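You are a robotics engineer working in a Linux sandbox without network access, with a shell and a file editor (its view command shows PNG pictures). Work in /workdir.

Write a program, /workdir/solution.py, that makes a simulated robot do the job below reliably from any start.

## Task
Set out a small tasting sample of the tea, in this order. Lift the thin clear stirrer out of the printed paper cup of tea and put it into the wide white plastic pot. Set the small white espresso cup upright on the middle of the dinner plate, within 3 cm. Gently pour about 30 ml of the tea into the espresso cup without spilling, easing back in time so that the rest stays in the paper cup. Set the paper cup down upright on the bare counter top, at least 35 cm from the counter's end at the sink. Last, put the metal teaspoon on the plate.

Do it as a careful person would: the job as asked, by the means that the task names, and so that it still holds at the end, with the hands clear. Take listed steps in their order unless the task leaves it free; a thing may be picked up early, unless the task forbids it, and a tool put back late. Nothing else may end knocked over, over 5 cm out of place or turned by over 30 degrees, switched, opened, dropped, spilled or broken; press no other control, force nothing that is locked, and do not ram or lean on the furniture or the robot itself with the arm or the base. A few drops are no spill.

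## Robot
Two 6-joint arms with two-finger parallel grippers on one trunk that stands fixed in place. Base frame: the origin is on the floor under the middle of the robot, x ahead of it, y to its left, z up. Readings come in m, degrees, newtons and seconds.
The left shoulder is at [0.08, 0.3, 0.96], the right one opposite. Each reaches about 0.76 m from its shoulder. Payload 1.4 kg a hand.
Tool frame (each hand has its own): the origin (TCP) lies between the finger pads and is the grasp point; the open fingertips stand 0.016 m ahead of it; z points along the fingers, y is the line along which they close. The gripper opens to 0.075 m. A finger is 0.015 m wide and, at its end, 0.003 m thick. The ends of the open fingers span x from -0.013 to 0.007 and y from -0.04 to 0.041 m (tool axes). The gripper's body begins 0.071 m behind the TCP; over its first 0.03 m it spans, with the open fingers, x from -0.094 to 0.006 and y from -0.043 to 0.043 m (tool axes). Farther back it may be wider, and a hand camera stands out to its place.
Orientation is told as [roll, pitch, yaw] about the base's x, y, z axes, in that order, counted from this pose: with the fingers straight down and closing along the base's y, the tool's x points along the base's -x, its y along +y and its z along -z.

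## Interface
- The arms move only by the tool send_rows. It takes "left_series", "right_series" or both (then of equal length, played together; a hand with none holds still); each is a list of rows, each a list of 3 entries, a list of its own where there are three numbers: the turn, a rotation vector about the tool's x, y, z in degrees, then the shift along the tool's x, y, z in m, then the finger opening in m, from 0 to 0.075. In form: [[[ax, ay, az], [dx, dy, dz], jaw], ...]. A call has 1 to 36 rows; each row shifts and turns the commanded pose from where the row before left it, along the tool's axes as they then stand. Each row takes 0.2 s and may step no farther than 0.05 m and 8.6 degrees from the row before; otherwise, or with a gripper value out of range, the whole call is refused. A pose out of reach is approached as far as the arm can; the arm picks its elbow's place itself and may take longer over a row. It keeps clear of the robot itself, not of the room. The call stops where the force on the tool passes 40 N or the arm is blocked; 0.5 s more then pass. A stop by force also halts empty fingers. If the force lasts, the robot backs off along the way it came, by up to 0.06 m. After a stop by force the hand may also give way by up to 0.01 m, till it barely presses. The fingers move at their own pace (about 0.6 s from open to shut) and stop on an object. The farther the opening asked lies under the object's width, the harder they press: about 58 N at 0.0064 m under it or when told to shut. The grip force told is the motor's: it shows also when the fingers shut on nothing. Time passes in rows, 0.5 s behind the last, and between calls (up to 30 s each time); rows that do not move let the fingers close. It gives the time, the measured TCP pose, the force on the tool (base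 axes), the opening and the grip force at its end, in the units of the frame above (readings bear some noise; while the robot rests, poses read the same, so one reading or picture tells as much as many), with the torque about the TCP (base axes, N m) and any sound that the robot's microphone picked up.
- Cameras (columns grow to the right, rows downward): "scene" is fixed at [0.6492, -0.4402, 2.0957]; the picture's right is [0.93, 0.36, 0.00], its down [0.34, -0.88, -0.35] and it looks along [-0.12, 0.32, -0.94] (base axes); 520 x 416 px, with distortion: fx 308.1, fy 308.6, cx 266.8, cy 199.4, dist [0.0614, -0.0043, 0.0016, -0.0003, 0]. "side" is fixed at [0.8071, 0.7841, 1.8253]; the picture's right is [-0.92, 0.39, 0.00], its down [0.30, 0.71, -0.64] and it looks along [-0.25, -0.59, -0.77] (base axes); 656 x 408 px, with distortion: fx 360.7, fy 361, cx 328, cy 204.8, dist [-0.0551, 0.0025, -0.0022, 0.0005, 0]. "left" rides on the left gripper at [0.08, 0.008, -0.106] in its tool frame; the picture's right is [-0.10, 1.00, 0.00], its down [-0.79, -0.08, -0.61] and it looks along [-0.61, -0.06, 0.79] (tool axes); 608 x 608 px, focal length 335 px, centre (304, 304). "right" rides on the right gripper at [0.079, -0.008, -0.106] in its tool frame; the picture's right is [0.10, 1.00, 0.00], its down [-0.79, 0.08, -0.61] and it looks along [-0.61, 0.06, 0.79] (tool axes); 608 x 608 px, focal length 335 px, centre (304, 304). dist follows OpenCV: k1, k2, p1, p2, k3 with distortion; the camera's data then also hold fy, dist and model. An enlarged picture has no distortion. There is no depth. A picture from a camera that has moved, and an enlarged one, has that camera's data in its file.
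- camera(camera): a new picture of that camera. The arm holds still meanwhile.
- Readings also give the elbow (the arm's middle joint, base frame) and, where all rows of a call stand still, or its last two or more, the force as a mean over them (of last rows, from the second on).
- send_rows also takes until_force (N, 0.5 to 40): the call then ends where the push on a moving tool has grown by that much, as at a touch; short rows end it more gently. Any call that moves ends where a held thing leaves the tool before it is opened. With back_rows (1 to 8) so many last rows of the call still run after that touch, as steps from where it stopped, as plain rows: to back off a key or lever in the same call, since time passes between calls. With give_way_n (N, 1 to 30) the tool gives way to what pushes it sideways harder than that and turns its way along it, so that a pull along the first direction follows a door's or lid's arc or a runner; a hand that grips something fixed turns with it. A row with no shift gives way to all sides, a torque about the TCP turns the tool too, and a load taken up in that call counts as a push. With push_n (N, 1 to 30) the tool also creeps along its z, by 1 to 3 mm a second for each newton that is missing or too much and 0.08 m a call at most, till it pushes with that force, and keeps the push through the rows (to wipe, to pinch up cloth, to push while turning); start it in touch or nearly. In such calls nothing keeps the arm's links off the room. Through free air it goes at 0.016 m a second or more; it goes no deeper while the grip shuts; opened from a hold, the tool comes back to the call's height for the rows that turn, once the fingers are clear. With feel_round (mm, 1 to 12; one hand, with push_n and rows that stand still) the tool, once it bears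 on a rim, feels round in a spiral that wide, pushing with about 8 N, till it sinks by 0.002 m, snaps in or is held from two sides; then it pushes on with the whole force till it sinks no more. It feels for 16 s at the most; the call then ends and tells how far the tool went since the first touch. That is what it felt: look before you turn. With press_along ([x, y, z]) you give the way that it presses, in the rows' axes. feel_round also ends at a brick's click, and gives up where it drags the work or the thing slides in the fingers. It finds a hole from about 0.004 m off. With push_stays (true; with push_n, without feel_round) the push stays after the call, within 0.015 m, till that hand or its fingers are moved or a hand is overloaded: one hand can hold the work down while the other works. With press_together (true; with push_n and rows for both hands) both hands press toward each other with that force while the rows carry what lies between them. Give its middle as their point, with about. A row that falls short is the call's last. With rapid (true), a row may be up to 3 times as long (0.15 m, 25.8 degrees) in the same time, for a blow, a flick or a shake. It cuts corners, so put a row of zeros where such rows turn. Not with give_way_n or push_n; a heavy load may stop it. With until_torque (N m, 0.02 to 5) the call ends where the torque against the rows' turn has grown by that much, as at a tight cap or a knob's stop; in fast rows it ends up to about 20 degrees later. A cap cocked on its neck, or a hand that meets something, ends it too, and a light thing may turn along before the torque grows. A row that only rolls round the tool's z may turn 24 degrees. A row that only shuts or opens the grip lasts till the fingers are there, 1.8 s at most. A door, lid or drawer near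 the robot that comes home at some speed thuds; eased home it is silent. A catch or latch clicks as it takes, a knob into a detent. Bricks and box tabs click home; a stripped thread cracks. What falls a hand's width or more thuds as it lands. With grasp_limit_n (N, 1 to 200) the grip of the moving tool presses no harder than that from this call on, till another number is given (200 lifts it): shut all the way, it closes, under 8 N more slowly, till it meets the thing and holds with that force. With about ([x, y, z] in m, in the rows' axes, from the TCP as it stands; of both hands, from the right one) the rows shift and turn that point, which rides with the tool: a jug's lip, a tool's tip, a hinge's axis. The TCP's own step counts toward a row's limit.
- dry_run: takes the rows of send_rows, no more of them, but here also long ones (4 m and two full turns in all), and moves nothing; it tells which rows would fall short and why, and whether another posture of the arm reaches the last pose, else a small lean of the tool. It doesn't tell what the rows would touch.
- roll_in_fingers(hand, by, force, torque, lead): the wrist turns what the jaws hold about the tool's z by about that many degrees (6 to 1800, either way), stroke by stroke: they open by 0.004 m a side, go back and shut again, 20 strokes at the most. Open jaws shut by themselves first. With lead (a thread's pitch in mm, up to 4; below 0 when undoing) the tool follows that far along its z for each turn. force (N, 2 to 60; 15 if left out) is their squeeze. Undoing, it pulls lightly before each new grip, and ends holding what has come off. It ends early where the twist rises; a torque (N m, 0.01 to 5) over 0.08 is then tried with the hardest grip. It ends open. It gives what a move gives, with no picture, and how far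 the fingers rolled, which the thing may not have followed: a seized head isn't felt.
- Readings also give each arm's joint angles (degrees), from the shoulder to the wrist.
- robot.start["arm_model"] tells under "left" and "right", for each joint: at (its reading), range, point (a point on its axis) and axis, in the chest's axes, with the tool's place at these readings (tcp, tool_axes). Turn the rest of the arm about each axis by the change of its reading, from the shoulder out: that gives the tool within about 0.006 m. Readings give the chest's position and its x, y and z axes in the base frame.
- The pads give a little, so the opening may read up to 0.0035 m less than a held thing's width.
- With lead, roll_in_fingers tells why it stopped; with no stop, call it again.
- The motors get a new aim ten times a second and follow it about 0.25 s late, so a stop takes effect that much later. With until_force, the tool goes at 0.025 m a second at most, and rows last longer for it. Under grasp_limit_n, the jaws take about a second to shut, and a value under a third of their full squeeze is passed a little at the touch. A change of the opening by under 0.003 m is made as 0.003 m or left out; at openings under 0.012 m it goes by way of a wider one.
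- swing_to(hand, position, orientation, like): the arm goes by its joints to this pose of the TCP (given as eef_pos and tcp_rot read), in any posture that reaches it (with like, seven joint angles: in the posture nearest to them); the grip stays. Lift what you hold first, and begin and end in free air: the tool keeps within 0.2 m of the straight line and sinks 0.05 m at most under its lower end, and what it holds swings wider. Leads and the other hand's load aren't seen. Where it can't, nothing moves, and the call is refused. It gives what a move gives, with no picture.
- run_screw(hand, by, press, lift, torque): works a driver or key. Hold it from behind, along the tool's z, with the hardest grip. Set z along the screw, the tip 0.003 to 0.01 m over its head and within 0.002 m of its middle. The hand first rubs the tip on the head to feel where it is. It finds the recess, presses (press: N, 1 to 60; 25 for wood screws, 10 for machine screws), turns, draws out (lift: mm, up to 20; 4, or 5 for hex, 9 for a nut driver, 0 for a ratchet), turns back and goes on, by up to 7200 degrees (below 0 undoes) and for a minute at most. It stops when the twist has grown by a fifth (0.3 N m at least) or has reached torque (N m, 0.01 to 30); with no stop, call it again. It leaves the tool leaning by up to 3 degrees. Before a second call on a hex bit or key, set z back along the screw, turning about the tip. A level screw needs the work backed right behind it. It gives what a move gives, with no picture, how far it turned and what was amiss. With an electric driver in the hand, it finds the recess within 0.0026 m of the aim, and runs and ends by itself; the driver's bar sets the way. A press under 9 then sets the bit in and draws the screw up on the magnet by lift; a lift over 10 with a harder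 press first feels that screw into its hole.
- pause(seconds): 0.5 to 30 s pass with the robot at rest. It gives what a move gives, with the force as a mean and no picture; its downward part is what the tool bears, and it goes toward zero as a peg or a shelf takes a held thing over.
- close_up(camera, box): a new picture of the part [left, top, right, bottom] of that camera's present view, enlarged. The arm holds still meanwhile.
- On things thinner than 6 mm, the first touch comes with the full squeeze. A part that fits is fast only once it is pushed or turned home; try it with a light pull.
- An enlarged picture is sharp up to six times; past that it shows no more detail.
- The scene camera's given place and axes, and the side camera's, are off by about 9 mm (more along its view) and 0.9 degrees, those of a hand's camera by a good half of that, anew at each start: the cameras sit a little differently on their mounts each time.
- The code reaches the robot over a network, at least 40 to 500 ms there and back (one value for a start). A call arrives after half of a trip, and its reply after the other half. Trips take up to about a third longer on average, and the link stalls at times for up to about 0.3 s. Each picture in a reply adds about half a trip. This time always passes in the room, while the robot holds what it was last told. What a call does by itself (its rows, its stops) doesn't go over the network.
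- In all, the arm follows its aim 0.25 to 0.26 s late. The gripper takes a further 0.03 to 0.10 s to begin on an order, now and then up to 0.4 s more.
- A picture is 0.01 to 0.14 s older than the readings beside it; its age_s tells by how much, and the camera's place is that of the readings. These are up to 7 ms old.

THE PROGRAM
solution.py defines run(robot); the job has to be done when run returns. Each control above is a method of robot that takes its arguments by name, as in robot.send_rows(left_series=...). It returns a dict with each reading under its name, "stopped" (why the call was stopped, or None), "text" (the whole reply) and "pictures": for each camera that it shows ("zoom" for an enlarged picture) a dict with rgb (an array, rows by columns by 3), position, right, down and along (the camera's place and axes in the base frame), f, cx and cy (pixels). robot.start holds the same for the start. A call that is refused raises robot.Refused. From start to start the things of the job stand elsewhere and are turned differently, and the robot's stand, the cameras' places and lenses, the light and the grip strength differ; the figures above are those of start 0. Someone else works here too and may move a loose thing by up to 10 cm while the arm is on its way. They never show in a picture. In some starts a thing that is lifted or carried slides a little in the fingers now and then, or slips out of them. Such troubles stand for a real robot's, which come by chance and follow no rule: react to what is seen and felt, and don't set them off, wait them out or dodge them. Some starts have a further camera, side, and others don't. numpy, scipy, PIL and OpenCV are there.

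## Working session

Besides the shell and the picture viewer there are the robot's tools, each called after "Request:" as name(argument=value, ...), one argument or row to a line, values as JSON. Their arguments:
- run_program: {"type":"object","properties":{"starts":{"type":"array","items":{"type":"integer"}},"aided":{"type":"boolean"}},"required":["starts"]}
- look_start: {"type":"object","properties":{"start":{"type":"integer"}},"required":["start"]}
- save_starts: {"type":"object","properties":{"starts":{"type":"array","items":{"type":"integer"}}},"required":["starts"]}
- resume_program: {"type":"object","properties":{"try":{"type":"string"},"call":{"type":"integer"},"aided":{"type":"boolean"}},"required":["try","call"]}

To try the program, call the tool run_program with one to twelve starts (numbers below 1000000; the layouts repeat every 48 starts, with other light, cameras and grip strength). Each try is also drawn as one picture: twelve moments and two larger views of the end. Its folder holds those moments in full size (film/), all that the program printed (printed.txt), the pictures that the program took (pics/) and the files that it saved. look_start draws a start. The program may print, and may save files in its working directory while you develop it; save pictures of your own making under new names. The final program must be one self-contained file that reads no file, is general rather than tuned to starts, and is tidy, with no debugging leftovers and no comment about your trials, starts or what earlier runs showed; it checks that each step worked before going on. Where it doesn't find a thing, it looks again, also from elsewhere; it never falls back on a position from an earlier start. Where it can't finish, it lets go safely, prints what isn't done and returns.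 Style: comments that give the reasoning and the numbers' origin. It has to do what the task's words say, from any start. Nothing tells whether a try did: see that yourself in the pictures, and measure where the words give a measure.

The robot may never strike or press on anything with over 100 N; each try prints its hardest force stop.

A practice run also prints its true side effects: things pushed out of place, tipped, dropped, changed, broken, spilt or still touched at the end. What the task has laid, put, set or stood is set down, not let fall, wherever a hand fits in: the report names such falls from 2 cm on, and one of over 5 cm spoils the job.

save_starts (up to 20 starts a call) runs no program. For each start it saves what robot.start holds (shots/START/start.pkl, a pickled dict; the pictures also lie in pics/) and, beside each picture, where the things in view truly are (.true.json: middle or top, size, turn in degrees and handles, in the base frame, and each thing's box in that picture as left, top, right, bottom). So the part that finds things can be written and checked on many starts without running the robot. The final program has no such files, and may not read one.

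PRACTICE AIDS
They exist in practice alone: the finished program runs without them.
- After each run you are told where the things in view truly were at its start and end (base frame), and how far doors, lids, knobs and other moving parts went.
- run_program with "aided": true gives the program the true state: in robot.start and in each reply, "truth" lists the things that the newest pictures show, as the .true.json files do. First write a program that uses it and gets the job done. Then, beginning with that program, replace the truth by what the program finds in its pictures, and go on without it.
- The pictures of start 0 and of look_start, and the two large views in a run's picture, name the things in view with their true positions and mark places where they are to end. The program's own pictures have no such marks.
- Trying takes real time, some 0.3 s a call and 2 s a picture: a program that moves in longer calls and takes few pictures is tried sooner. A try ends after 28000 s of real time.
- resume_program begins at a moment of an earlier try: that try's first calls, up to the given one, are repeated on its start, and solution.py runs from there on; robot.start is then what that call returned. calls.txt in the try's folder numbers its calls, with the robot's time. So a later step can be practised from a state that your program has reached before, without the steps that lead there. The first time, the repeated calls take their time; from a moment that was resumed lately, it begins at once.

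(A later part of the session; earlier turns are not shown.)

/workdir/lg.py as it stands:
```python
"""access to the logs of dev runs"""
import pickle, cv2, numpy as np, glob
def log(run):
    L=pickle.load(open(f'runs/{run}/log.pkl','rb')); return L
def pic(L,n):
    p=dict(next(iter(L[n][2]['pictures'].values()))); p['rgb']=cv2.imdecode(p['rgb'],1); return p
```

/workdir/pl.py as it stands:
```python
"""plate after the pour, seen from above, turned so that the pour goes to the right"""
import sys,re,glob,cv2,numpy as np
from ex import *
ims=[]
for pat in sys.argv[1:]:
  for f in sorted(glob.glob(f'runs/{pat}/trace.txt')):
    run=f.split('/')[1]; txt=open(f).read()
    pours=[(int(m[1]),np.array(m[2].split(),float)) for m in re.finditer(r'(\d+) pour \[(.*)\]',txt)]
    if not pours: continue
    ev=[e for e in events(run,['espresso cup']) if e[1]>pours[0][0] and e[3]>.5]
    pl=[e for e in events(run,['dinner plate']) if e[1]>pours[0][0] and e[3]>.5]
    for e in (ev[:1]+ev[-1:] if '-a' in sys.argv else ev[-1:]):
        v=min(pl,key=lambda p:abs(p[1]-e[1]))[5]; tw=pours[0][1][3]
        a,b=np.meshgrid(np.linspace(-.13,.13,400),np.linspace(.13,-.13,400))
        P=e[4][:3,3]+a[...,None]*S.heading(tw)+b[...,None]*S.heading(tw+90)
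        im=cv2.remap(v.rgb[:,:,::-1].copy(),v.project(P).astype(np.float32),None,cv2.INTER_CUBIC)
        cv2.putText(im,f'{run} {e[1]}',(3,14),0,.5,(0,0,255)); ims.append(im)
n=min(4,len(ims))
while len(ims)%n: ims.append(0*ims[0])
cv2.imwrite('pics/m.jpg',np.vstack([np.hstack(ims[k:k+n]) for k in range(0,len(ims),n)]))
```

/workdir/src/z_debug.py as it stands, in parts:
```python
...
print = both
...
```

Request:
run_program(
  starts=[10,19,32,5,6,8,16,18,24,25,26,27],
)

```text
start 10: the program ran to its end; ended at 271 s after 173 calls; force stops 0; side effects: none; picture: runs/022_start10/film.png
truly, at the start (base frame, m): deli pot middle [0.712, -0.535, 0.881], turned -131.0 degrees; espresso cup middle [0.386, -0.253, 0.878], turned -18.0 degrees; dinner plate middle [0.709, -0.224, 0.862], turned -85.0 degrees; paper cup middle [0.55, -0.498, 0.894], turned -90.0 degrees; cooled counter top top [0.71, 0.55, 0.85], turned -90.0 degrees; teaspoon middle [0.398, -0.554, 0.857], turned -30.0 degrees; ham pack middle [0.43, 0.15, 0.855], turned -90.0 degrees; cooled counter defrost button middle [0.322, -0.541, 0.678], slid to -0.0 (shut 0.0, open 0.004); cooled counter standby button middle [0.322, -0.541, 0.663], slid to -0.0 (shut 0.0, open 0.004); mince portion middle [0.66, 0.27, 0.889], turned 56.0 degrees; mince portion middle [0.66, 0.37, 0.889], turned 67.0 degrees; mince portion middle [0.66, 0.47, 0.889], turned -174.0 degrees; prep board middle [0.71, 0.37, 0.859], turned -88.0 degrees; mince portion middle [0.76, 0.37, 0.889], turned -101.0 degrees; mince portion middle [0.76, 0.47, 0.889], turned 175.0 degrees
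truly, at the end (base frame, m): drink stirrer middle [0.707, -0.548, 0.891], turned -18.0 degrees; deli pot middle [0.712, -0.535, 0.881], turned -131.0 degrees; espresso cup middle [0.719, -0.231, 0.883], turned -15.0 degrees; dinner plate middle [0.709, -0.224, 0.862], turned -85.0 degrees; paper cup middle [0.555, -0.063, 0.894], turned -48.0 degrees; cooled counter top top [0.71, 0.55, 0.85], turned -90.0 degrees; teaspoon middle [0.678, -0.177, 0.868], turned 15.0 degrees
truly, parts that move: cooled counter defrost button slides from 0 (shut) to 4 (open) mm: -0 at the start, -0 to -0 on the way, -0 at the end; cooled counter standby button slides from 0 (shut) to 4 (open) mm: -0 at the start, -0 to -0 on the way, -0 at the end; burger press ram slides from 0 (shut) to 97 (open) mm: -0 at the start, -0 to -0 on the way, -0 at the end; burger press lever turns from 0 (shut) to 92 (open) degrees: -0 at the start, -0 to -0 on the way, -0 at the end; condenser panel turns from 0 (shut) to 95 (open) degrees: 0 at the start, 0 to 0 on the way, 0 at the end
All done; the sample reads 31 ml.

start 19: the program ran to its end; ended at 364 s after 210 calls; force stops 0; side effects: none; picture: runs/022_start19/film.png
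truly, at the start (base frame, m): drink stirrer middle [0.609, -0.055, 0.907], turned -92.0 degrees; deli pot middle [0.792, -0.178, 0.881], turned 83.0 degrees; espresso cup middle [0.482, 0.146, 0.878], turned -148.0 degrees; dinner plate middle [0.739, 0.239, 0.862], turned -32.0 degrees; paper cup middle [0.6, -0.048, 0.894], turned -90.0 degrees; cooled counter top top [0.76, 1.0, 0.85], turned -90.0 degrees; teaspoon middle [0.484, -0.131, 0.857], turned -131.0 degrees; cooled counter defrost button middle [0.372, -0.091, 0.678], slid to -0.0 (shut 0.0, open 0.004); cooled counter standby button middle [0.372, -0.091, 0.663], slid to -0.0 (shut 0.0, open 0.004); ham pack middle [0.48, 0.6, 0.855], turned -90.0 degrees; deep steel pan middle [0.642, -0.468, 0.94], turned -1.0 degrees
truly, at the end (base frame, m): drink stirrer middle [0.782, -0.166, 0.891], turned -163.0 degrees; deli pot middle [0.792, -0.178, 0.881], turned 83.0 degrees; espresso cup middle [0.732, 0.237, 0.883], turned -165.0 degrees; dinner plate middle [0.739, 0.239, 0.862], turned -33.0 degrees; paper cup middle [0.629, 0.408, 0.894], turned -43.0 degrees; cooled counter top top [0.76, 1.0, 0.85], turned -90.0 degrees; teaspoon middle [0.735, 0.298, 0.868], turned -156.0 degrees; ham pack middle [0.48, 0.6, 0.855], turned -90.0 degrees
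truly, parts that move: cooled counter defrost button slides from 0 (shut) to 4 (open) mm: -0 at the start, -0 to -0 on the way, -0 at the end; cooled counter standby button slides from 0 (shut) to 4 (open) mm: -0 at the start, -0 to -0 on the way, -0 at the end; burger press ram slides from 0 (shut) to 97 (open) mm: -0 at the start, -0 to -0 on the way, -0 at the end; burger press lever turns from 0 (shut) to 92 (open) degrees: -0 at the start, -0 to -0 on the way, -0 at the end
All done; the sample reads 32 ml.

start 32: the program ran to its end; ended at 379 s after 179 calls; force stops 0; side effects: none; picture: runs/022_start32/film.png
truly, at the start (base frame, m): drink stirrer middle [0.559, -0.105, 0.907], turned -92.0 degrees; deli pot middle [0.732, -0.218, 0.881], turned 6.0 degrees; espresso cup middle [0.448, 0.127, 0.878], turned -103.0 degrees; dinner plate middle [0.755, 0.166, 0.862], turned 25.0 degrees; paper cup middle [0.55, -0.098, 0.894], turned -90.0 degrees; teaspoon middle [0.425, -0.201, 0.857], turned -180.0 degrees; ham pack middle [0.43, 0.55, 0.855], turned -90.0 degrees; deep steel pan middle [0.592, -0.518, 0.94], turned -1.0 degrees; burger press ram middle [0.79, 0.41, 1.058], slid to -0.0 (shut 0.0, open 0.097)
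truly, at the end (base frame, m): drink stirrer middle [0.731, -0.204, 0.893], turned -84.0 degrees; deli pot middle [0.732, -0.218, 0.881], turned 6.0 degrees; espresso cup middle [0.747, 0.16, 0.883], turned -56.0 degrees; dinner plate middle [0.755, 0.166, 0.862], turned 25.0 degrees; paper cup middle [0.64, 0.368, 0.894], turned -47.0 degrees; teaspoon middle [0.73, 0.224, 0.873], turned -166.0 degrees; ham pack middle [0.43, 0.55, 0.855], turned -90.0 degrees
truly, parts that move: burger press ram slides from 0 (shut) to 97 (open) mm: -0 at the start, -0 to -0 on the way, -0 at the end; burger press lever turns from 0 (shut) to 92 (open) degrees: -0 at the start, -0 to -0 on the way, -0 at the end
All done; the sample reads 31 ml.

start 5: the program ran to its end; ended at 287 s after 190 calls; force stops 0; side effects: none; picture: runs/022_start5/film.png
truly, at the start (base frame, m): deli pot middle [0.718, -0.57, 0.881], turned 91.0 degrees; espresso cup middle [0.415, -0.265, 0.878], turned 23.0 degrees; dinner plate middle [0.666, -0.152, 0.862], turned 6.0 degrees; paper cup middle [0.55, -0.448, 0.894], turned -90.0 degrees; cooled counter top top [0.71, 0.6, 0.85], turned -90.0 degrees; teaspoon middle [0.377, -0.579, 0.857], turned 113.0 degrees; ham pack middle [0.43, 0.2, 0.855], turned -90.0 degrees; mince portion middle [0.66, 0.32, 0.889], turned 56.0 degrees; cooled counter defrost button middle [0.322, -0.491, 0.678], slid to -0.0 (shut 0.0, open 0.004); cooled counter standby button middle [0.322, -0.491, 0.663], slid to -0.0 (shut 0.0, open 0.004); mince portion middle [0.66, 0.42, 0.889], turned 67.0 degrees; prep board middle [0.71, 0.42, 0.859], turned -88.0 degrees; mince portion middle [0.66, 0.52, 0.889], turned -174.0 degrees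; mince portion middle [0.76, 0.42, 0.889], turned -101.0 degrees; mince portion middle [0.76, 0.52, 0.889], turned 175.0 degrees
truly, at the end (base frame, m): deli pot middle [0.718, -0.57, 0.881], turned 91.0 degrees; espresso cup middle [0.678, -0.148, 0.883], turned 29.0 degrees; dinner plate middle [0.666, -0.152, 0.862], turned 6.0 degrees; paper cup middle [0.487, -0.016, 0.894], turned -40.0 degrees; cooled counter top top [0.71, 0.6, 0.85], turned -90.0 degrees; teaspoon middle [0.646, -0.095, 0.868], turned -141.0 degrees
truly, parts that move: cooled counter defrost button slides from 0 (shut) to 4 (open) mm: -0 at the start, -0 to -0 on the way, -0 at the end; cooled counter standby button slides from 0 (shut) to 4 (open) mm: -0 at the start, -0 to -0 on the way, -0 at the end; burger press ram slides from 0 (shut) to 97 (open) mm: -0 at the start, -0 to -0 on the way, -0 at the end; burger press lever turns from 0 (shut) to 92 (open) degrees: -0 at the start, -0 to -0 on the way, -0 at the end
While trying to set the espresso cup on the plate: the espresso cup is no longer where it was.
All done; the sample reads 31 ml.

start 6: the program ran to its end; ended at 258 s after 176 calls; force stops 0; side effects: none; picture: runs/022_start6/film.png
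truly, at the start (base frame, m): drink stirrer middle [0.559, -0.505, 0.907], turned -92.0 degrees; deli pot middle [0.678, -0.539, 0.881], turned 87.0 degrees; espresso cup middle [0.502, -0.251, 0.878], turned 146.0 degrees; dinner plate middle [0.705, -0.245, 0.862], turned 172.0 degrees; paper cup middle [0.55, -0.498, 0.894], turned -90.0 degrees; cooled counter top top [0.71, 0.55, 0.85], turned -90.0 degrees; teaspoon middle [0.44, -0.579, 0.857], turned -127.0 degrees; ham pack middle [0.43, 0.15, 0.855], turned -90.0 degrees; cooled counter defrost button middle [0.322, -0.541, 0.678], slid to -0.0 (shut 0.0, open 0.004); cooled counter standby button middle [0.322, -0.541, 0.663], slid to -0.0 (shut 0.0, open 0.004); mince portion middle [0.66, 0.27, 0.889], turned 56.0 degrees; mince portion middle [0.66, 0.37, 0.889], turned 67.0 degrees; mince portion middle [0.66, 0.47, 0.889], turned -174.0 degrees; prep board middle [0.71, 0.37, 0.859], turned -88.0 degrees; mince portion middle [0.76, 0.37, 0.889], turned -101.0 degrees; mince portion middle [0.76, 0.47, 0.889], turned 175.0 degrees
truly, at the end (base frame, m): drink stirrer middle [0.663, -0.539, 0.891], turned -59.0 degrees; deli pot middle [0.678, -0.539, 0.881], turned 86.0 degrees; espresso cup middle [0.698, -0.243, 0.883], turned 170.0 degrees; dinner plate middle [0.705, -0.245, 0.862], turned 172.0 degrees; paper cup middle [0.558, -0.087, 0.894], turned -40.0 degrees; cooled counter top top [0.71, 0.55, 0.85], turned -90.0 degrees; teaspoon middle [0.703, -0.308, 0.869], turned 156.0 degrees; portion scale tare button middle [0.626, 0.71, 0.914], slid to -0.0 (shut 0.0, open 0.002)
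truly, parts that move: cooled counter defrost button slides from 0 (shut) to 4 (open) mm: -0 at the start, -0 to -0 on the way, -0 at the end; cooled counter standby button slides from 0 (shut) to 4 (open) mm: -0 at the start, -0 to -0 on the way, -0 at the end; burger press ram slides from 0 (shut) to 97 (open) mm: -0 at the start, -0 to -0 on the way, -0 at the end; burger press lever turns from 0 (shut) to 92 (open) degrees: -0 at the start, -0 to -0 on the way, -0 at the end; portion scale tare button slides from 0 (shut) to 2 (open) mm: -0 at the start, -0 to -0 on the way, -0 at the end
All done; the sample reads 34 ml.

start 8: the program ran to its end; ended at 291 s after 180 calls; force stops 0; side effects: none; picture: runs/022_start8/film.png
truly, at the start (base frame, m): drink stirrer middle [0.559, -0.455, 0.907], turned -92.0 degrees; deli pot middle [0.677, -0.49, 0.881], turned -97.0 degrees; espresso cup middle [0.419, -0.243, 0.878], turned -161.0 degrees; dinner plate middle [0.721, -0.241, 0.862], turned 6.0 degrees; paper cup middle [0.55, -0.448, 0.894], turned -90.0 degrees; cooled counter top top [0.71, 0.6, 0.85], turned -90.0 degrees; teaspoon middle [0.558, -0.588, 0.857], turned -110.0 degrees; ham pack middle [0.43, 0.2, 0.855], turned -90.0 degrees; cooled counter defrost button middle [0.322, -0.491, 0.678], slid to -0.0 (shut 0.0, open 0.004); mince portion middle [0.66, 0.32, 0.889], turned 56.0 degrees; cooled counter standby button middle [0.322, -0.491, 0.663], slid to -0.0 (shut 0.0, open 0.004); mince portion middle [0.66, 0.42, 0.889], turned 67.0 degrees; prep board middle [0.71, 0.42, 0.859], turned -88.0 degrees; mince portion middle [0.66, 0.52, 0.889], turned -174.0 degrees; mince portion middle [0.76, 0.42, 0.889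], turned -101.0 degrees; mince portion middle [0.76, 0.52, 0.889], turned 175.0 degrees
truly, at the end (base frame, m): drink stirrer middle [0.677, -0.475, 0.893], turned -76.0 degrees; deli pot middle [0.677, -0.49, 0.881], turned -97.0 degrees; espresso cup middle [0.714, -0.245, 0.883], turned -169.0 degrees; dinner plate middle [0.721, -0.241, 0.862], turned 6.0 degrees; paper cup middle [0.561, -0.074, 0.894], turned -53.0 degrees; cooled counter top top [0.71, 0.6, 0.85], turned -90.0 degrees; teaspoon middle [0.713, -0.308, 0.87], turned -34.0 degrees
truly, parts that move: cooled counter defrost button slides from 0 (shut) to 4 (open) mm: -0 at the start, -0 to -0 on the way, -0 at the end; cooled counter standby button slides from 0 (shut) to 4 (open) mm: -0 at the start, -0 to -0 on the way, -0 at the end; burger press ram slides from 0 (shut) to 97 (open) mm: -0 at the start, -0 to -0 on the way, -0 at the end; burger press lever turns from 0 (shut) to 92 (open) degrees: -0 at the start, -0 to -0 on the way, -0 at the end
All done; the sample reads 35 ml.

start 16: the program ran to its end; ended at 287 s after 198 calls; force stops 0; side effects: none; picture: runs/022_start16/film.png
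truly, at the start (base frame, m): deli pot middle [0.663, -0.683, 0.881], turned 168.0 degrees; espresso cup middle [0.377, -0.465, 0.878], turned 83.0 degrees; dinner plate middle [0.709, -0.314, 0.862], turned 8.0 degrees; paper cup middle [0.55, -0.598, 0.894], turned -90.0 degrees; cooled counter top top [0.71, 0.45, 0.85], turned -90.0 degrees; teaspoon middle [0.393, -0.622, 0.857], turned 83.0 degrees; cooled counter defrost button middle [0.322, -0.641, 0.678], slid to -0.0 (shut 0.0, open 0.004); ham pack middle [0.43, 0.05, 0.855], turned -90.0 degrees; cooled counter standby button middle [0.322, -0.641, 0.663], slid to -0.0 (shut 0.0, open 0.004); mince portion middle [0.66, 0.27, 0.889], turned 67.0 degrees; mince portion middle [0.66, 0.37, 0.889], turned -174.0 degrees; mince portion middle [0.66, 0.17, 0.889], turned 56.0 degrees; prep board middle [0.71, 0.27, 0.859], turned -88.0 degrees; mince portion middle [0.76, 0.27, 0.889], turned -101.0 degrees; mince portion middle [0.76, 0.37, 0.889], turned 175.0 degrees; portion scale tare button middle [0.626, 0.61, 0.914], slid to -0.0 (shut 0.0, open 0.002)
truly, at the end (base frame, m): drink stirrer middle [0.669, -0.671, 0.89], turned -24.0 degrees; deli pot middle [0.663, -0.683, 0.881], turned 168.0 degrees; espresso cup middle [0.698, -0.31, 0.883], turned 161.0 degrees; dinner plate middle [0.709, -0.314, 0.862], turned 8.0 degrees; paper cup middle [0.582, -0.136, 0.894], turned -42.0 degrees; cooled counter top top [0.71, 0.45, 0.85], turned -90.0 degrees; teaspoon middle [0.702, -0.376, 0.869], turned 153.0 degrees; cooled counter defrost button middle [0.322, -0.641, 0.678], slid to -0.0 (shut 0.0, open 0.004)
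truly, parts that move: cooled counter defrost button slides from 0 (shut) to 4 (open) mm: -0 at the start, -0 to -0 on the way, -0 at the end; cooled counter standby button slides from 0 (shut) to 4 (open) mm: -0 at the start, -0 to -0 on the way, -0 at the end; portion scale tare button slides from 0 (shut) to 2 (open) mm: -0 at the start, -0 to -0 on the way, -0 at the end; burger press ram slides from 0 (shut) to 97 (open) mm: -0 at the start, -0 to -0 on the way, -0 at the end; burger press lever turns from 0 (shut) to 92 (open) degrees: -0 at the start, -0 to -0 on the way, -0 at the end
While trying to put the teaspoon on the plate: the teaspoon is no longer where it was.
All done; the sample reads 31 ml.

start 18: the program ran to its end; ended at 285 s after 171 calls; force stops 0; side effects: none; picture: runs/022_start18/film.png
truly, at the start (base frame, m): drink stirrer middle [0.559, -0.405, 0.907], turned -92.0 degrees; deli pot middle [0.709, -0.494, 0.881], turned -69.0 degrees; espresso cup middle [0.447, -0.266, 0.878], turned -107.0 degrees; dinner plate middle [0.64, -0.21, 0.862], turned 173.0 degrees; paper cup middle [0.55, -0.398, 0.894], turned -90.0 degrees; cooled counter top top [0.71, 0.65, 0.85], turned -90.0 degrees; teaspoon middle [0.421, -0.534, 0.857], turned 103.0 degrees; ham pack middle [0.43, 0.25, 0.855], turned -90.0 degrees; mince portion middle [0.66, 0.37, 0.889], turned 56.0 degrees; cooled counter defrost button middle [0.322, -0.441, 0.678], slid to -0.0 (shut 0.0, open 0.004); cooled counter standby button middle [0.322, -0.441, 0.663], slid to -0.0 (shut 0.0, open 0.004); mince portion middle [0.66, 0.47, 0.889], turned 67.0 degrees; prep board middle [0.71, 0.47, 0.859], turned -88.0 degrees; mince portion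 middle [0.66, 0.57, 0.889], turned -174.0 degrees; mince portion middle [0.76, 0.47, 0.889], turned -101.0 degrees; deep steel pan middle [0.592, -0.818, 0.94], turned -1.0 degrees
truly, at the end (base frame, m): drink stirrer middle [0.712, -0.481, 0.89], turned -17.0 degrees; deli pot middle [0.709, -0.494, 0.881], turned -70.0 degrees; espresso cup middle [0.635, -0.213, 0.883], turned -150.0 degrees; dinner plate middle [0.64, -0.21, 0.862], turned 173.0 degrees; paper cup middle [0.467, -0.031, 0.894], turned -43.0 degrees; cooled counter top top [0.71, 0.65, 0.85], turned -90.0 degrees; teaspoon middle [0.653, -0.28, 0.875], turned -169.0 degrees
truly, parts that move: cooled counter defrost button slides from 0 (shut) to 4 (open) mm: -0 at the start, -0 to -0 on the way, -0 at the end; cooled counter standby button slides from 0 (shut) to 4 (open) mm: -0 at the start, -0 to -0 on the way, -0 at the end; burger press ram slides from 0 (shut) to 97 (open) mm: -0 at the start, -0 to -0 on the way, -0 at the end; burger press lever turns from 0 (shut) to 92 (open) degrees: -0 at the start, -0 to -0 on the way, -0 at the end
All done; the sample reads 27 ml.

start 24: the program ran to its end; ended at 267 s after 177 calls; force stops 0; side effects: none; picture: runs/022_start24/film.png
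truly, at the start (base frame, m): drink stirrer middle [0.559, -0.505, 0.907], turned -92.0 degrees; deli pot middle [0.653, -0.638, 0.881], turned 147.0 degrees; espresso cup middle [0.373, -0.271, 0.878], turned -172.0 degrees; dinner plate middle [0.663, -0.264, 0.862], turned 92.0 degrees; paper cup middle [0.55, -0.498, 0.894], turned -90.0 degrees; cooled counter top top [0.71, 0.55, 0.85], turned -90.0 degrees; teaspoon middle [0.445, -0.632, 0.857], turned -155.0 degrees; ham pack middle [0.43, 0.15, 0.855], turned -90.0 degrees; cooled counter defrost button middle [0.322, -0.541, 0.678], slid to -0.0 (shut 0.0, open 0.004); mince portion middle [0.66, 0.27, 0.889], turned 56.0 degrees; cooled counter standby button middle [0.322, -0.541, 0.663], slid to -0.0 (shut 0.0, open 0.004); mince portion middle [0.66, 0.37, 0.889], turned 67.0 degrees; mince portion middle [0.66, 0.47, 0.889], turned -174.0 degrees; prep board middle [0.71, 0.37, 0.859], turned -88.0 degrees; mince portion middle [0.76, 0.37, 0.889], turned -101.0 degrees; mince portion middle [0.76, 0.47, 0.889], turned 175.0 degrees
truly, at the end (base frame, m): drink stirrer middle [0.644, -0.648, 0.893], turned -124.0 degrees; deli pot middle [0.653, -0.638, 0.881], turned 146.0 degrees; espresso cup middle [0.654, -0.266, 0.883], turned -175.0 degrees; dinner plate middle [0.663, -0.264, 0.862], turned 91.0 degrees; paper cup middle [0.548, -0.074, 0.894], turned -38.0 degrees; cooled counter top top [0.71, 0.55, 0.85], turned -90.0 degrees; teaspoon middle [0.651, -0.204, 0.869], turned -149.0 degrees
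truly, parts that move: cooled counter defrost button slides from 0 (shut) to 4 (open) mm: -0 at the start, -0 to -0 on the way, -0 at the end; cooled counter standby button slides from 0 (shut) to 4 (open) mm: -0 at the start, -0 to -0 on the way, -0 at the end; burger press ram slides from 0 (shut) to 97 (open) mm: -0 at the start, -0 to -0 on the way, -0 at the end; burger press lever turns from 0 (shut) to 92 (open) degrees: -0 at the start, -0 to -0 on the way, -0 at the end
All done; the sample reads 33 ml.

start 25: the program ran to its end; ended at 318 s after 175 calls; force stops 0; side effects: none; picture: runs/022_start25/film.png
truly, at the start (base frame, m): deli pot middle [0.688, -0.475, 0.881], turned -27.0 degrees; espresso cup middle [0.49, -0.241, 0.878], turned -21.0 degrees; dinner plate middle [0.731, -0.155, 0.862], turned 157.0 degrees; paper cup middle [0.55, -0.398, 0.894], turned -90.0 degrees; cooled counter top top [0.71, 0.65, 0.85], turned -90.0 degrees; teaspoon middle [0.433, -0.423, 0.857], turned -20.0 degrees; ham pack middle [0.43, 0.25, 0.855], turned -90.0 degrees; mince portion middle [0.66, 0.37, 0.889], turned 56.0 degrees; cooled counter defrost button middle [0.322, -0.441, 0.678], slid to -0.0 (shut 0.0, open 0.004); cooled counter standby button middle [0.322, -0.441, 0.663], slid to -0.0 (shut 0.0, open 0.004); mince portion middle [0.66, 0.47, 0.889], turned 67.0 degrees; prep board middle [0.71, 0.47, 0.859], turned -88.0 degrees; mince portion middle [0.66, 0.57, 0.889], turned -174.0 degrees; mince portion middle [0.76, 0.47, 0.889], turned -101.0 degrees; deep steel pan middle [0.592, -0.818, 0.94], turned -1.0 degrees
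truly, at the end (base frame, m): drink stirrer middle [0.691, -0.462, 0.891], turned -15.0 degrees; deli pot middle [0.688, -0.475, 0.881], turned -27.0 degrees; espresso cup middle [0.726, -0.159, 0.883], turned -7.0 degrees; dinner plate middle [0.731, -0.155, 0.862], turned 157.0 degrees; paper cup middle [0.54, -0.031, 0.894], turned -44.0 degrees; cooled counter top top [0.71, 0.65, 0.85], turned -90.0 degrees; teaspoon middle [0.695, -0.094, 0.874], turned 24.0 degrees
truly, parts that move: cooled counter defrost button slides from 0 (shut) to 4 (open) mm: -0 at the start, -0 to -0 on the way, -0 at the end; cooled counter standby button slides from 0 (shut) to 4 (open) mm: -0 at the start, -0 to -0 on the way, -0 at the end; burger press ram slides from 0 (shut) to 97 (open) mm: -0 at the start, -0 to -0 on the way, -0 at the end; burger press lever turns from 0 (shut) to 92 (open) degrees: -0 at the start, -0 to -0 on the way, -0 at the end; condenser panel turns from 0 (shut) to 95 (open) degrees: 0 at the start, 0 to 0 on the way, 0 at the end
All done; the sample reads 30 ml.

start 26: the program ran to its end; ended at 297 s after 175 calls; force stops 0; side effects: none; picture: runs/022_start26/film.png
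truly, at the start (base frame, m): drink stirrer middle [0.559, -0.505, 0.907], turned -92.0 degrees; deli pot middle [0.685, -0.589, 0.881], turned -156.0 degrees; espresso cup middle [0.474, -0.31, 0.878], turned 100.0 degrees; dinner plate middle [0.649, -0.318, 0.862], turned -89.0 degrees; paper cup middle [0.55, -0.498, 0.894], turned -90.0 degrees; cooled counter top top [0.71, 0.55, 0.85], turned -90.0 degrees; teaspoon middle [0.452, -0.477, 0.857], turned 99.0 degrees; ham pack middle [0.43, 0.15, 0.855], turned -90.0 degrees; cooled counter defrost button middle [0.322, -0.541, 0.678], slid to -0.0 (shut 0.0, open 0.004); mince portion middle [0.66, 0.27, 0.889], turned 56.0 degrees; cooled counter standby button middle [0.322, -0.541, 0.663], slid to -0.0 (shut 0.0, open 0.004); mince portion middle [0.66, 0.37, 0.889], turned 67.0 degrees; mince portion middle [0.66, 0.47, 0.889], turned -174.0 degrees; prep board middle [0.71, 0.37, 0.859], turned -88.0 degrees; mince portion middle [0.76, 0.37, 0.889], turned -101.0 degrees; mince portion middle [0.76, 0.47, 0.889], turned 175.0 degrees
truly, at the end (base frame, m): drink stirrer middle [0.69, -0.576, 0.891], turned -28.0 degrees; deli pot middle [0.685, -0.589, 0.881], turned -156.0 degrees; espresso cup middle [0.642, -0.315, 0.883], turned 161.0 degrees; dinner plate middle [0.649, -0.318, 0.862], turned -89.0 degrees; paper cup middle [0.601, -0.094, 0.894], turned -47.0 degrees; cooled counter top top [0.71, 0.55, 0.85], turned -90.0 degrees; teaspoon middle [0.635, -0.385, 0.874], turned 168.0 degrees
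truly, parts that move: cooled counter defrost button slides from 0 (shut) to 4 (open) mm: -0 at the start, -0 to -0 on the way, -0 at the end; cooled counter standby button slides from 0 (shut) to 4 (open) mm: -0 at the start, -0 to -0 on the way, -0 at the end; burger press ram slides from 0 (shut) to 97 (open) mm: -0 at the start, -0 to -0 on the way, -0 at the end; burger press lever turns from 0 (shut) to 92 (open) degrees: -0 at the start, -0 to -0 on the way, -0 at the end
All done; the sample reads 27 ml.

start 27: the program ran to its end; ended at 290 s after 170 calls; force stops 0; side effects: none; picture: runs/022_start27/film.png
truly, at the start (base frame, m): deli pot middle [0.7, -0.628, 0.881], turned -42.0 degrees; espresso cup middle [0.344, -0.296, 0.878], turned -128.0 degrees; dinner plate middle [0.7, -0.237, 0.862], turned 66.0 degrees; paper cup middle [0.55, -0.498, 0.894], turned -90.0 degrees; cooled counter top top [0.71, 0.55, 0.85], turned -90.0 degrees; teaspoon middle [0.425, -0.547, 0.857], turned 144.0 degrees; ham pack middle [0.43, 0.15, 0.855], turned -90.0 degrees; cooled counter defrost button middle [0.322, -0.541, 0.678], slid to -0.0 (shut 0.0, open 0.004); mince portion middle [0.66, 0.27, 0.889], turned 56.0 degrees; mince portion middle [0.66, 0.37, 0.889], turned 67.0 degrees; cooled counter standby button middle [0.322, -0.541, 0.663], slid to -0.0 (shut 0.0, open 0.004); mince portion middle [0.66, 0.47, 0.889], turned -174.0 degrees; prep board middle [0.71, 0.37, 0.859], turned -88.0 degrees; mince portion middle [0.76, 0.37, 0.889], turned -101.0 degrees; mince portion middle [0.76, 0.47, 0.889], turned 175.0 degrees
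truly, at the end (base frame, m): deli pot middle [0.7, -0.628, 0.881], turned -42.0 degrees; espresso cup middle [0.692, -0.237, 0.883], turned -160.0 degrees; dinner plate middle [0.7, -0.237, 0.862], turned 66.0 degrees; paper cup middle [0.552, -0.08, 0.894], turned -48.0 degrees; cooled counter top top [0.71, 0.55, 0.85], turned -90.0 degrees; teaspoon middle [0.672, -0.181, 0.873], turned -153.0 degrees
truly, parts that move: cooled counter defrost button slides from 0 (shut) to 4 (open) mm: -0 at the start, -0 to -0 on the way, -0 at the end; cooled counter standby button slides from 0 (shut) to 4 (open) mm: -0 at the start, -0 to -0 on the way, -0 at the end; burger press ram slides from 0 (shut) to 97 (open) mm: -0 at the start, -0 to -0 on the way, -0 at the end; burger press lever turns from 0 (shut) to 92 (open) degrees: -0 at the start, -0 to -0 on the way, -0 at the end
All done; the sample reads 29 ml.
```

```bash
cd /workdir; python pl.py '022*'; python lipos.py 022_start{10,19,32,5,6,8,16,18,24,25,26,27}; for s in 10 19 32 5 6 8 16 18 24 25 26 27; do echo == $s $(grep -E " tilt |[0-9] level|overhead level" runs/022_start$s/trace.txt | sed -E 's/^ +[0-9]+ //; s/ +/ /g'); done
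```

```text
022_start10 99 tilt 60.8 past 13.0 side 2.5 height 32.0 wall gap 13.6 finger gap 10.6
            103 tilt 47.0 past 12.7 side -1.2 height 38.5 wall gap 6.1 finger gap 7.3
            118 tilt 65.5 past 11.9 side 1.6 height 24.5 wall gap 10.9 finger gap 7.3
            122 tilt 50.0 past 12.4 side -0.3 height 38.4 wall gap 9.1 finger gap 8.4
022_start19 102 tilt 61.4 past 13.4 side 0.3 height 29.0 wall gap 11.1 finger gap 9.9
            106 tilt 47.5 past 12.0 side -0.6 height 41.6 wall gap 9.5 finger gap 13.4
            121 tilt 65.3 past 12.6 side 0.1 height 19.8 wall gap 6.0 finger gap 3.9
            125 tilt 51.7 past 12.4 side -0.2 height 42.7 wall gap 14.5 finger gap 16.8
022_start32 103 tilt 61.1 past 11.8 side -1.7 height 24.1 wall gap 6.9 finger gap 5.4
            107 tilt 47.2 past 12.7 side -1.3 height 47.4 wall gap 13.5 finger gap 19.0
            122 tilt 65.3 past 12.0 side -2.0 height 17.1 wall gap 3.6 finger gap 1.8
            126 tilt 52.1 past 12.0 side -1.5 height 40.5 wall gap 13.3 finger gap 14.1
022_start5 116 tilt 61.2 past 12.9 side -0.7 height 27.8 wall gap 10.0 finger gap 9.1
           120 tilt 47.2 past 14.6 side 0.9 height 49.6 wall gap 14.2 finger gap 20.5
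           135 tilt 64.5 past 13.6 side -1.3 height 21.5 wall gap 6.7 finger gap 5.3
           139 tilt 52.1 past 14.8 side 0.2 height 45.2 wall gap 15.9 finger gap 19.3
022_start6 101 tilt 61.5 past 11.8 side 0.5 height 25.0 wall gap 8.0 finger gap 6.2
           105 tilt 47.2 past 12.8 side 0.1 height 48.4 wall gap 14.3 finger gap 18.6
           120 tilt 64.8 past 12.1 side 0.8 height 19.0 wall gap 5.0 finger gap 3.6
           124 tilt 51.8 past 13.1 side -0.6 height 40.5 wall gap 12.4 finger gap 13.9
022_start8 98 tilt 61.1 past 12.4 side 0.4 height 21.3 wall gap 4.0 finger gap 1.5
           102 tilt 47.1 past 11.4 side -0.7 height 46.0 wall gap 13.0 finger gap 16.9
           117 tilt 65.5 past 12.3 side -0.0 height 22.8 wall gap 9.1 finger gap 5.3
           121 tilt 51.0 past 11.9 side -0.9 height 43.8 wall gap 15.0 finger gap 16.0
022_start16 103 tilt 60.6 past 14.2 side 0.5 height 31.6 wall gap 12.5 finger gap 11.9
            107 tilt 47.1 past 12.3 side -2.7 height 41.3 wall gap 8.7 finger gap 11.4
            122 tilt 65.5 past 13.4 side 2.3 height 23.9 wall gap 9.9 finger gap 9.1
            126 tilt 49.6 past 11.9 side -1.8 height 41.8 wall gap 11.8 finger gap 13.8
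022_start18 97 tilt 61.5 past 13.4 side 0.8 height 25.5 wall gap 7.9 finger gap 7.5
            101 tilt 47.2 past 14.6 side -0.2 height 44.6 wall gap 10.0 finger gap 16.1
            116 tilt 63.7 past 12.8 side -0.5 height 22.9 wall gap 7.5 finger gap 7.6
            120 tilt 52.0 past 14.6 side 0.5 height 39.1 wall gap 10.6 finger gap 14.1
022_start24 100 tilt 60.7 past 13.8 side 0.5 height 27.1 wall gap 8.5 finger gap 8.8
            104 tilt 46.5 past 13.4 side -0.0 height 49.0 wall gap 13.6 finger gap 19.6
            119 tilt 62.7 past 13.3 side 1.2 height 27.3 wall gap 10.7 finger gap 10.9
            123 tilt 52.6 past 13.7 side 0.1 height 40.3 wall gap 12.7 finger gap 15.2
022_start25 102 tilt 61.5 past 12.2 side -0.6 height 20.8 wall gap 3.9 finger gap 1.2
            106 tilt 47.1 past 12.7 side 0.0 height 51.7 wall gap 16.9 finger gap 17.3
            121 tilt 63.8 past 11.8 side -0.6 height 20.8 wall gap 6.0 finger gap 2.1
            125 tilt 52.2 past 12.3 side -0.7 height 43.0 wall gap 15.3 finger gap 12.4
022_start26 101 tilt 61.1 past 13.4 side 0.3 height 27.4 wall gap 9.3 finger gap 9.9
            105 tilt 46.8 past 14.8 side -0.8 height 48.0 wall gap 12.3 finger gap 19.6
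            120 tilt 63.6 past 15.0 side -1.3 height 29.7 wall gap 13.2 finger gap 13.7
            124 tilt 51.4 past 14.7 side -1.3 height 42.1 wall gap 12.5 finger gap 16.7
022_start27 96 tilt 61.4 past 13.3 side -0.4 height 26.1 wall gap 8.5 finger gap 7.1
            100 tilt 46.9 past 11.1 side -0.5 height 45.4 wall gap 12.5 finger gap 16.3
            115 tilt 65.1 past 11.7 side -0.8 height 19.6 wall gap 5.9 finger gap 3.8
            119 tilt 51.2 past 10.6 side -0.1 height 44.6 wall gap 16.6 finger gap 17.8
== 10 level [ 0.0418 70.9482 0. ] overhead level 72.28 tilt [16.5 -0.6 61.15 60.82] level [ 0.0148 12.3095 0. ] overhead level 12.31 tilt [30. -0. 65.48 65.51] level [ 0.0256 30.7108 0. ] overhead level 31.46
== 19 level [ 0.0414 70.0622 0. ] overhead level 69.18 tilt [16.5 -0.6 61.38 61.39] level [ 0.0176 16.4855 0. ] overhead level 15.24 tilt [30. -0.41 65.32 65.29] level [ 0.0262 31.829 0. ] overhead level 39.4
== 32 level [ 0.0416 70.5048 0. ] overhead level 73.63 tilt [16.5 -0.6 61.26 61.13] level [ 0.0188 18.4424 0. ] overhead level 19.46 tilt [30. -0.55 65.06 65.27] level [ 0.0256 30.7108 0. ] overhead level 32.58
== 5 level [ 0.0416 70.5048 0. ] overhead level 65.68 tilt [16.5 -0.6 61.26 61.22] level [ 0.0194 19.4597 0. ] overhead level 19.12 tilt [30. -1.05 64.55 64.51] level [ 0.0256 30.7108 0. ] overhead level 31.83
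== 6 level [ 0.0416 70.5048 0. ] overhead level 64.82 tilt [16.5 -0.6 61.26 61.46] level [ 0.0184 17.7787 1. ] tilt [30. -0.75 64.86 64.83] level [ 0.0276 34.4566 0. ] overhead level 35.59
== 8 level [ 0.0416 70.5048 0. ] overhead level 70.95 tilt [16.5 -0.6 61.26 61.15] level [ 0.017 15.5453 0. ] overhead level 14.93 tilt [30. -0.39 65.21 65.46] level [ 0.0278 34.8341 0. ] overhead level 34.46
== 16 level [ 0.0416 70.5048 0. ] overhead level 66.55 tilt [16.5 -0.6 61.26 60.58] level [0 0 0] level [ 0.0134 10.418 1. ] tilt [30. 0. 65.61 65.48] level [ 0.0256 30.7108 0. ] overhead level 32.2
== 18 level [ 0.0414 70.0622 0. ] overhead level 66.12 tilt [16.5 -0.6 61.38 61.51] level [ 0.0198 20.1526 0. ] overhead level 19.46 tilt [30. -1.85 63.88 63.69] level [ 0.0236 27.017 0. ] overhead level 27.38
== 24 level [ 0.042 71.3925 0. ] overhead level 68.74 tilt [16.5 -0.6 61.03 60.66] level [ 0.0208 21.9323 0. ] overhead level 20.86 tilt [30. -2.65 62.7 62.65] level [ 0.0268 32.952 0. ] overhead level 33.7
== 25 level [ 0.0416 70.5048 0. ] overhead level 68.74 tilt [16.5 -0.6 61.26 61.49] level [ 0.02 20.5035 0. ] overhead level 20.15 tilt [30. -1.58 64.03 63.84] level [ 0.0254 30.3391 0. ] overhead level 31.46
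== 26 level [ 0.0416 70.5048 0. ] overhead level 67.86 tilt [16.5 -0.6 61.26 61.12] level [ 0.0184 17.7787 0. ] overhead level 16.8 tilt [30. -1.42 64.18 63.56] level [ 0.0234 26.6504 0. ] overhead level 27.02
== 27 level [ 0.0416 70.5048 0. ] overhead level 68.3 tilt [16.5 -0.6 61.26 61.43] level [ 0.0174 16.1693 0. ] overhead level 14.93 tilt [30. -0.4 65.21 65.06] level [ 0.0248 29.227 0. ] overhead level 29.97
```

View /workdir/pics/m.jpg

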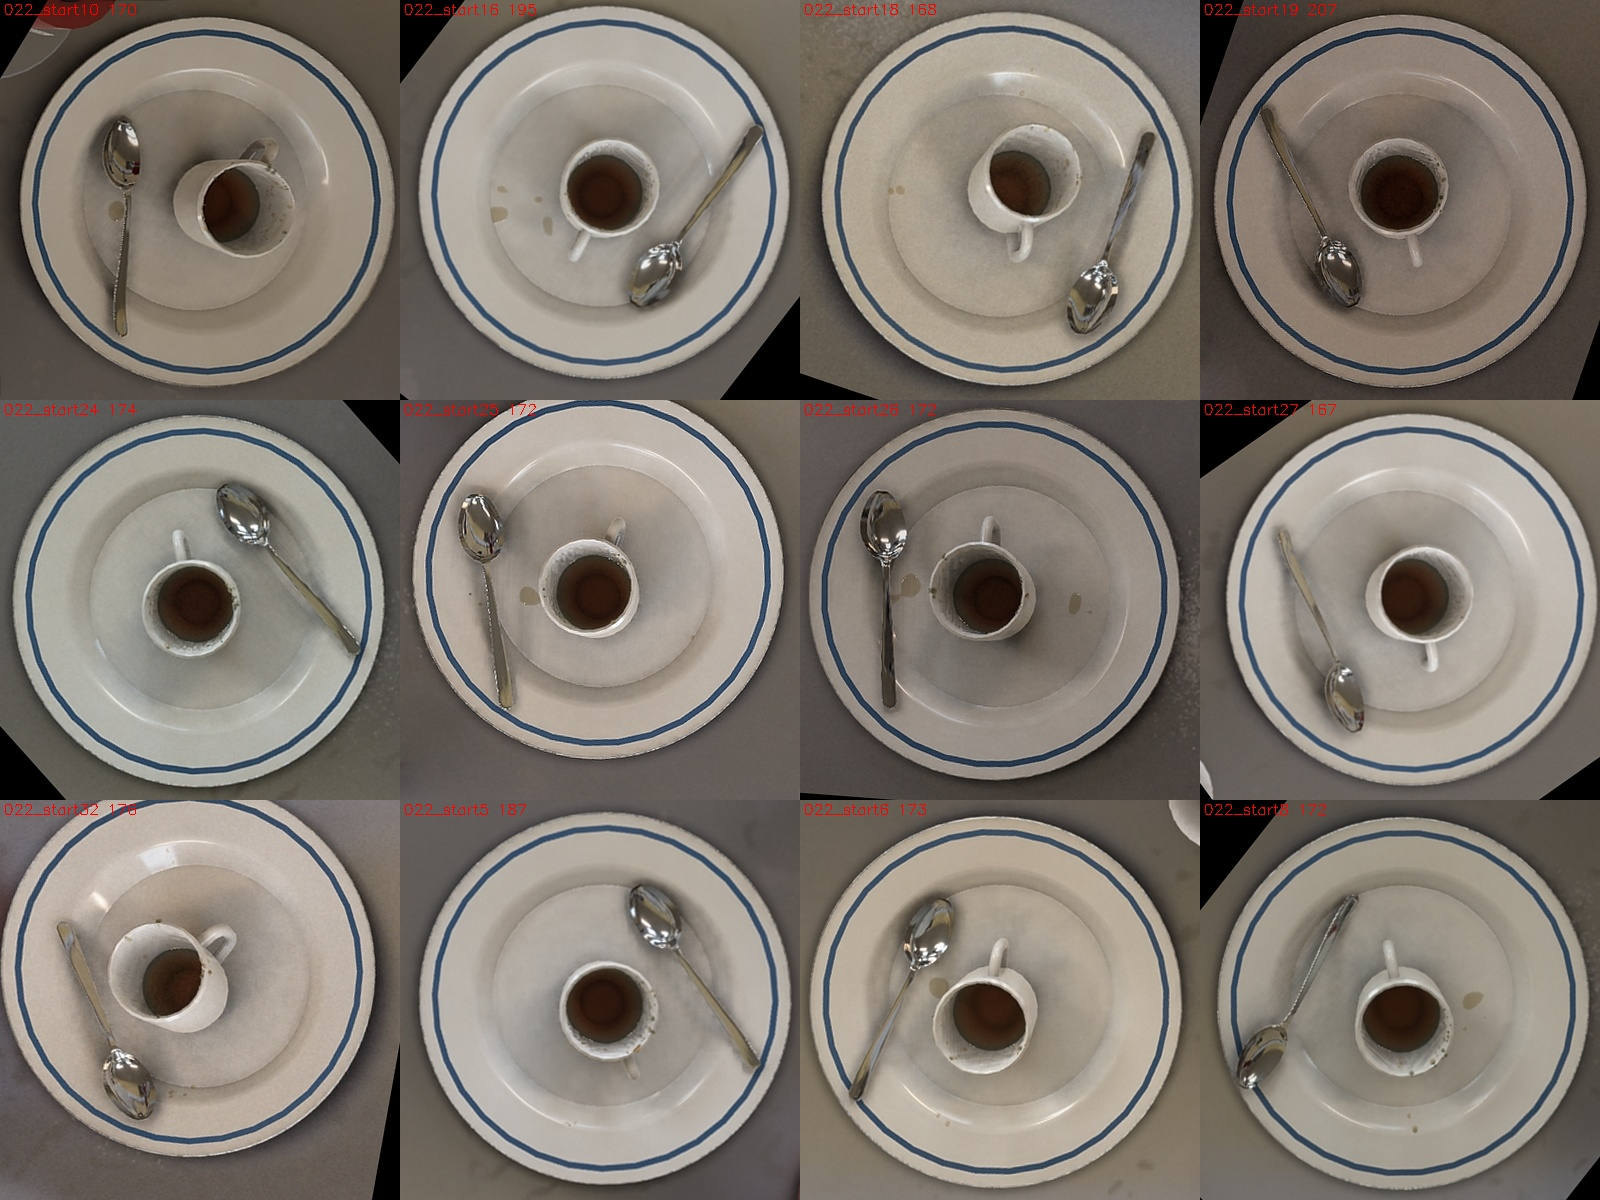

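```bash
cd /workdir && cat > t.py <<'E'
import pickle,glob,numpy as np,solution as S
np.set_printoptions(precision=2,suppress=True,linewidth=200)
rows=[]
for f in sorted(glob.glob('runs/022*/leads.pkl')):
    for n,side,load,keep,J,cmd,now in pickle.load(open(f,'rb')):
        if len(J)<6: continue
        rows.append((f.split('/')[1],n,side,load,J,cmd,now))
for j in range(6):
    for sg in (-1,1):
        d=[(r[5][j]-r[6][j],r) for r in rows if sg*(r[4][-1,j]-r[4][-5,j])>0.5 and (sg*np.diff(r[4][-5:,j])>0).all()]
        v=np.array([x[0] for x in d])
        print('joint',j+1,sg,len(v),np.percentile(v,[5,25,50,75,95]),'left/right',[np.median([x[0] for x in d if x[1][2]==s]).round(2) for s in('left','right')], 'per run',np.array([np.median([x[0] for x in d if x[1][0]==r] or [0]) for r in sorted({r[0] for r in rows})]))
        if j in(1,2,3):
            q=np.array([x[1][6] for x in d]); lean=np.radians(np.cumsum(q[:,1:4],1)-[0,13.78,0])
            A=np.c_[np.ones(len(v)),np.sin(lean)]; c=np.linalg.lstsq(A,v,rcond=None)[0]; print('      fit',c,'sd %.2f -> %.2f'%(v.std(),(v-A@c).std()))
E
python t.py; grep -A9 -E " pour \[" runs/022_start{8,10,32}/trace.txt | grep -E " [rl] [0-9]+ \[" | sed -E 's/\[[^]]*\] \[[^]]*\] F/F/' | cut -c1-150
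```

```text
joint 1 -1 277 [-0.48 -0.34 -0.23 -0.14  0.01] left/right [np.float64(-0.18), np.float64(-0.25)] per run [-0.32 -0.21 -0.19 -0.16 -0.23 -0.21 -0.29 -0.3  -0.19 -0.26 -0.25 -0.21]
joint 1 1 209 [0.01 0.14 0.22 0.32 0.48] left/right [np.float64(0.16), np.float64(0.24)] per run [0.22 0.19 0.41 0.18 0.16 0.24 0.16 0.18 0.21 0.25 0.26 0.26]
joint 2 -1 238 [-1.45 -1.06 -0.74 -0.51 -0.14] left/right [np.float64(-0.63), np.float64(-0.78)] per run [-0.82 -0.69 -0.77 -0.87 -0.73 -0.66 -0.87 -0.58 -0.61 -0.67 -0.77 -0.89]
      fit [ 0.49 -0.64 -0.88 -0.47] sd 0.40 -> 0.29
joint 2 1 395 [0.02 0.35 0.54 0.71 1.06] left/right [np.float64(0.67), np.float64(0.52)] per run [0.41 0.53 0.42 0.48 0.59 0.66 0.42 0.58 0.78 0.68 0.54 0.46]
      fit [ 0.48  0.24 -0.21  0.19] sd 0.32 -> 0.31
joint 3 -1 343 [-1.6  -0.92 -0.59 -0.3   0.34] left/right [np.float64(-0.63), np.float64(-0.58)] per run [-0.54 -0.71 -0.6  -0.62 -0.53 -0.78 -0.3  -0.83 -0.73 -0.68 -0.48 -0.35]
      fit [-0.25 -0.13 -0.04 -0.33] sd 0.60 -> 0.59
joint 3 1 247 [-0.43  0.08  0.34  0.59  0.88] left/right [np.float64(0.23), np.float64(0.38)] per run [0.4  0.28 0.34 0.34 0.41 0.17 0.59 0.11 0.13 0.01 0.42 0.71]
      fit [-0.37 -0.12  0.63  0.18] sd 0.40 -> 0.39
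joint 4 -1 353 [-1.5  -0.98 -0.65 -0.36  0.03] left/right [np.float64(-0.46), np.float64(-0.67)] per run [-0.8  -0.64 -0.48 -0.6  -0.68 -0.62 -0.94 -0.41 -0.54 -0.53 -0.66 -0.95]
      fit [ 0.58 -0.38 -0.79 -0.47] sd 0.47 -> 0.43
joint 4 1 268 [-0.85 -0.3   0.18  0.46  0.92] left/right [np.float64(0.25), np.float64(0.17)] per run [ 0.14  0.1   0.38  0.39  0.18  0.24  0.07  0.24  0.21  0.31  0.08 -0.16]
      fit [ 1.5   0.14 -1.05 -0.68] sd 0.54 -> 0.52
joint 5 -1 242 [-0.79 -0.53 -0.34 -0.17  0.14] left/right [np.float64(-0.35), np.float64(-0.34)] per run [-0.32 -0.45 -0.5  -0.24 -0.22 -0.32 -0.24 -0.38 -0.35 -0.22 -0.34 -0.29]
joint 5 1 179 [0.03 0.21 0.38 0.65 0.86] left/right [np.float64(0.35), np.float64(0.39)] per run [0.4  0.27 0.37 0.51 0.48 0.25 0.56 0.26 0.33 0.5  0.42 0.37]
joint 6 -1 217 [-0.78 -0.5  -0.37 -0.2  -0.04] left/right [np.float64(-0.34), np.float64(-0.39)] per run [-0.28 -0.47 -0.25 -0.47 -0.38 -0.26 -0.5  -0.21 -0.35 -0.32 -0.43 -0.41]
joint 6 1 196 [-0.08  0.19  0.33  0.46  0.62] left/right [np.float64(0.32), np.float64(0.33)] per run [0.32 0.29 0.37 0.27 0.29 0.36 0.17 0.43 0.27 0.37 0.35 0.24]
runs/022_start8/trace.txt-92 t=133.1 r 14 F [-1.8, -1.2, 0.8] w 0.0574 11.9  miss [-0.  0.  4.]
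runs/022_start8/trace.txt-94 t=138.3 r 20 F [-13.9, -3.6, -2.7] w 0.0574 12.3  miss [ 1. -0.  5.]
runs/022_start8/trace.txt-96 t=140.8 r 5 F [0.5, -0.4, 1.8] w 0.0574 11.9  miss [ 1. -0.  2.]
runs/022_start8/trace.txt-97 t=143.7 r 11 F [-1.6, -0.8, 0.5] w 0.0574 11.8  miss [-0.  0. -5.]
runs/022_start8/trace.txt-111 t=175.3 r 10 F [-5.0, -0.3, 0.0] w 0.0574 12.3  miss [ 1. -2.  2.]
runs/022_start8/trace.txt-113 t=180.7 r 21 F [2.2, -0.2, 0.4] w 0.0574 12.5  miss [ 0. -0.  1.]
runs/022_start8/trace.txt-115 t=183.5 r 5 F [-6.8, -2.3, -0.2] w 0.0574 12.2  miss [-0. -0. -2.]
runs/022_start8/trace.txt-116 t=186.3 r 11 F [-9.5, -3.0, -0.7] w 0.0574 11.8  miss [-0.  0.  1.]
runs/022_start10/trace.txt-93 t=128.7 r 23 F [-8.5, -4.0, -1.8] w 0.0572 12.4  miss [-0.  1.  1.]
runs/022_start10/trace.txt-95 t=134.0 r 19 F [-8.0, -0.6, -2.5] w 0.0572 11.6  miss [-1.  0.  1.]
runs/022_start10/trace.txt-97 t=135.9 r 5 F [4.9, 0.7, 0.3] w 0.0572 12.0  miss [ 1. -0.  0.]
runs/022_start10/trace.txt-98 t=138.7 r 11 F [-0.4, -0.2, 1.0] w 0.0572 12.1  miss [3. 0. 6.]
runs/022_start10/trace.txt-112 t=171.7 r 17 F [-14.1, -4.6, -2.1] w 0.0572 11.4  miss [-1.  2.  3.]
runs/022_start10/trace.txt-114 t=176.8 r 21 F [-8.1, 1.4, -2.1] w 0.0572 12.2  miss [-1. -0.  3.]
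runs/022_start10/trace.txt-116 t=178.9 r 6 F [-5.8, 0.7, 0.3] w 0.0572 11.7  miss [1. 1. 2.]
runs/022_start10/trace.txt-117 t=181.8 r 12 F [-5.1, 1.2, 0.6] w 0.0572 11.6  miss [2. 1. 2.]
runs/022_start32/trace.txt-97 t=199.8 l 28 F [-15.2, -0.1, -2.7] w 0.058 11.4  miss [-3.  0.  1.]
runs/022_start32/trace.txt-99 t=205.8 l 20 F [9.4, -2.1, 2.0] w 0.0578 9.8  miss [-1. -0.  2.]
runs/022_start32/trace.txt-101 t=208.7 l 5 F [5.5, -0.9, 1.5] w 0.0578 9.5  miss [-2.  1. -9.]
runs/022_start32/trace.txt-102 t=211.9 l 11 F [0.2, -0.3, 1.2] w 0.0578 9.8  miss [-2.  0. -2.]
runs/022_start32/trace.txt-116 t=246.9 l 7 F [-12.1, 0.0, -2.0] w 0.0578 9.3  miss [-2.  1.  2.]
runs/022_start32/trace.txt-118 t=253.0 l 21 F [-0.9, 0.9, 0.4] w 0.0578 9.7  miss [-2.  1.  1.]
runs/022_start32/trace.txt-120 t=256.1 l 5 F [0.8, 0.9, 0.0] w 0.0578 9.7  miss [-2.  0. -5.]
runs/022_start32/trace.txt-121 t=259.1 l 10 F [1.3, -0.9, 1.1] w 0.0578 9.3  miss [-2.  0. -5.]
```

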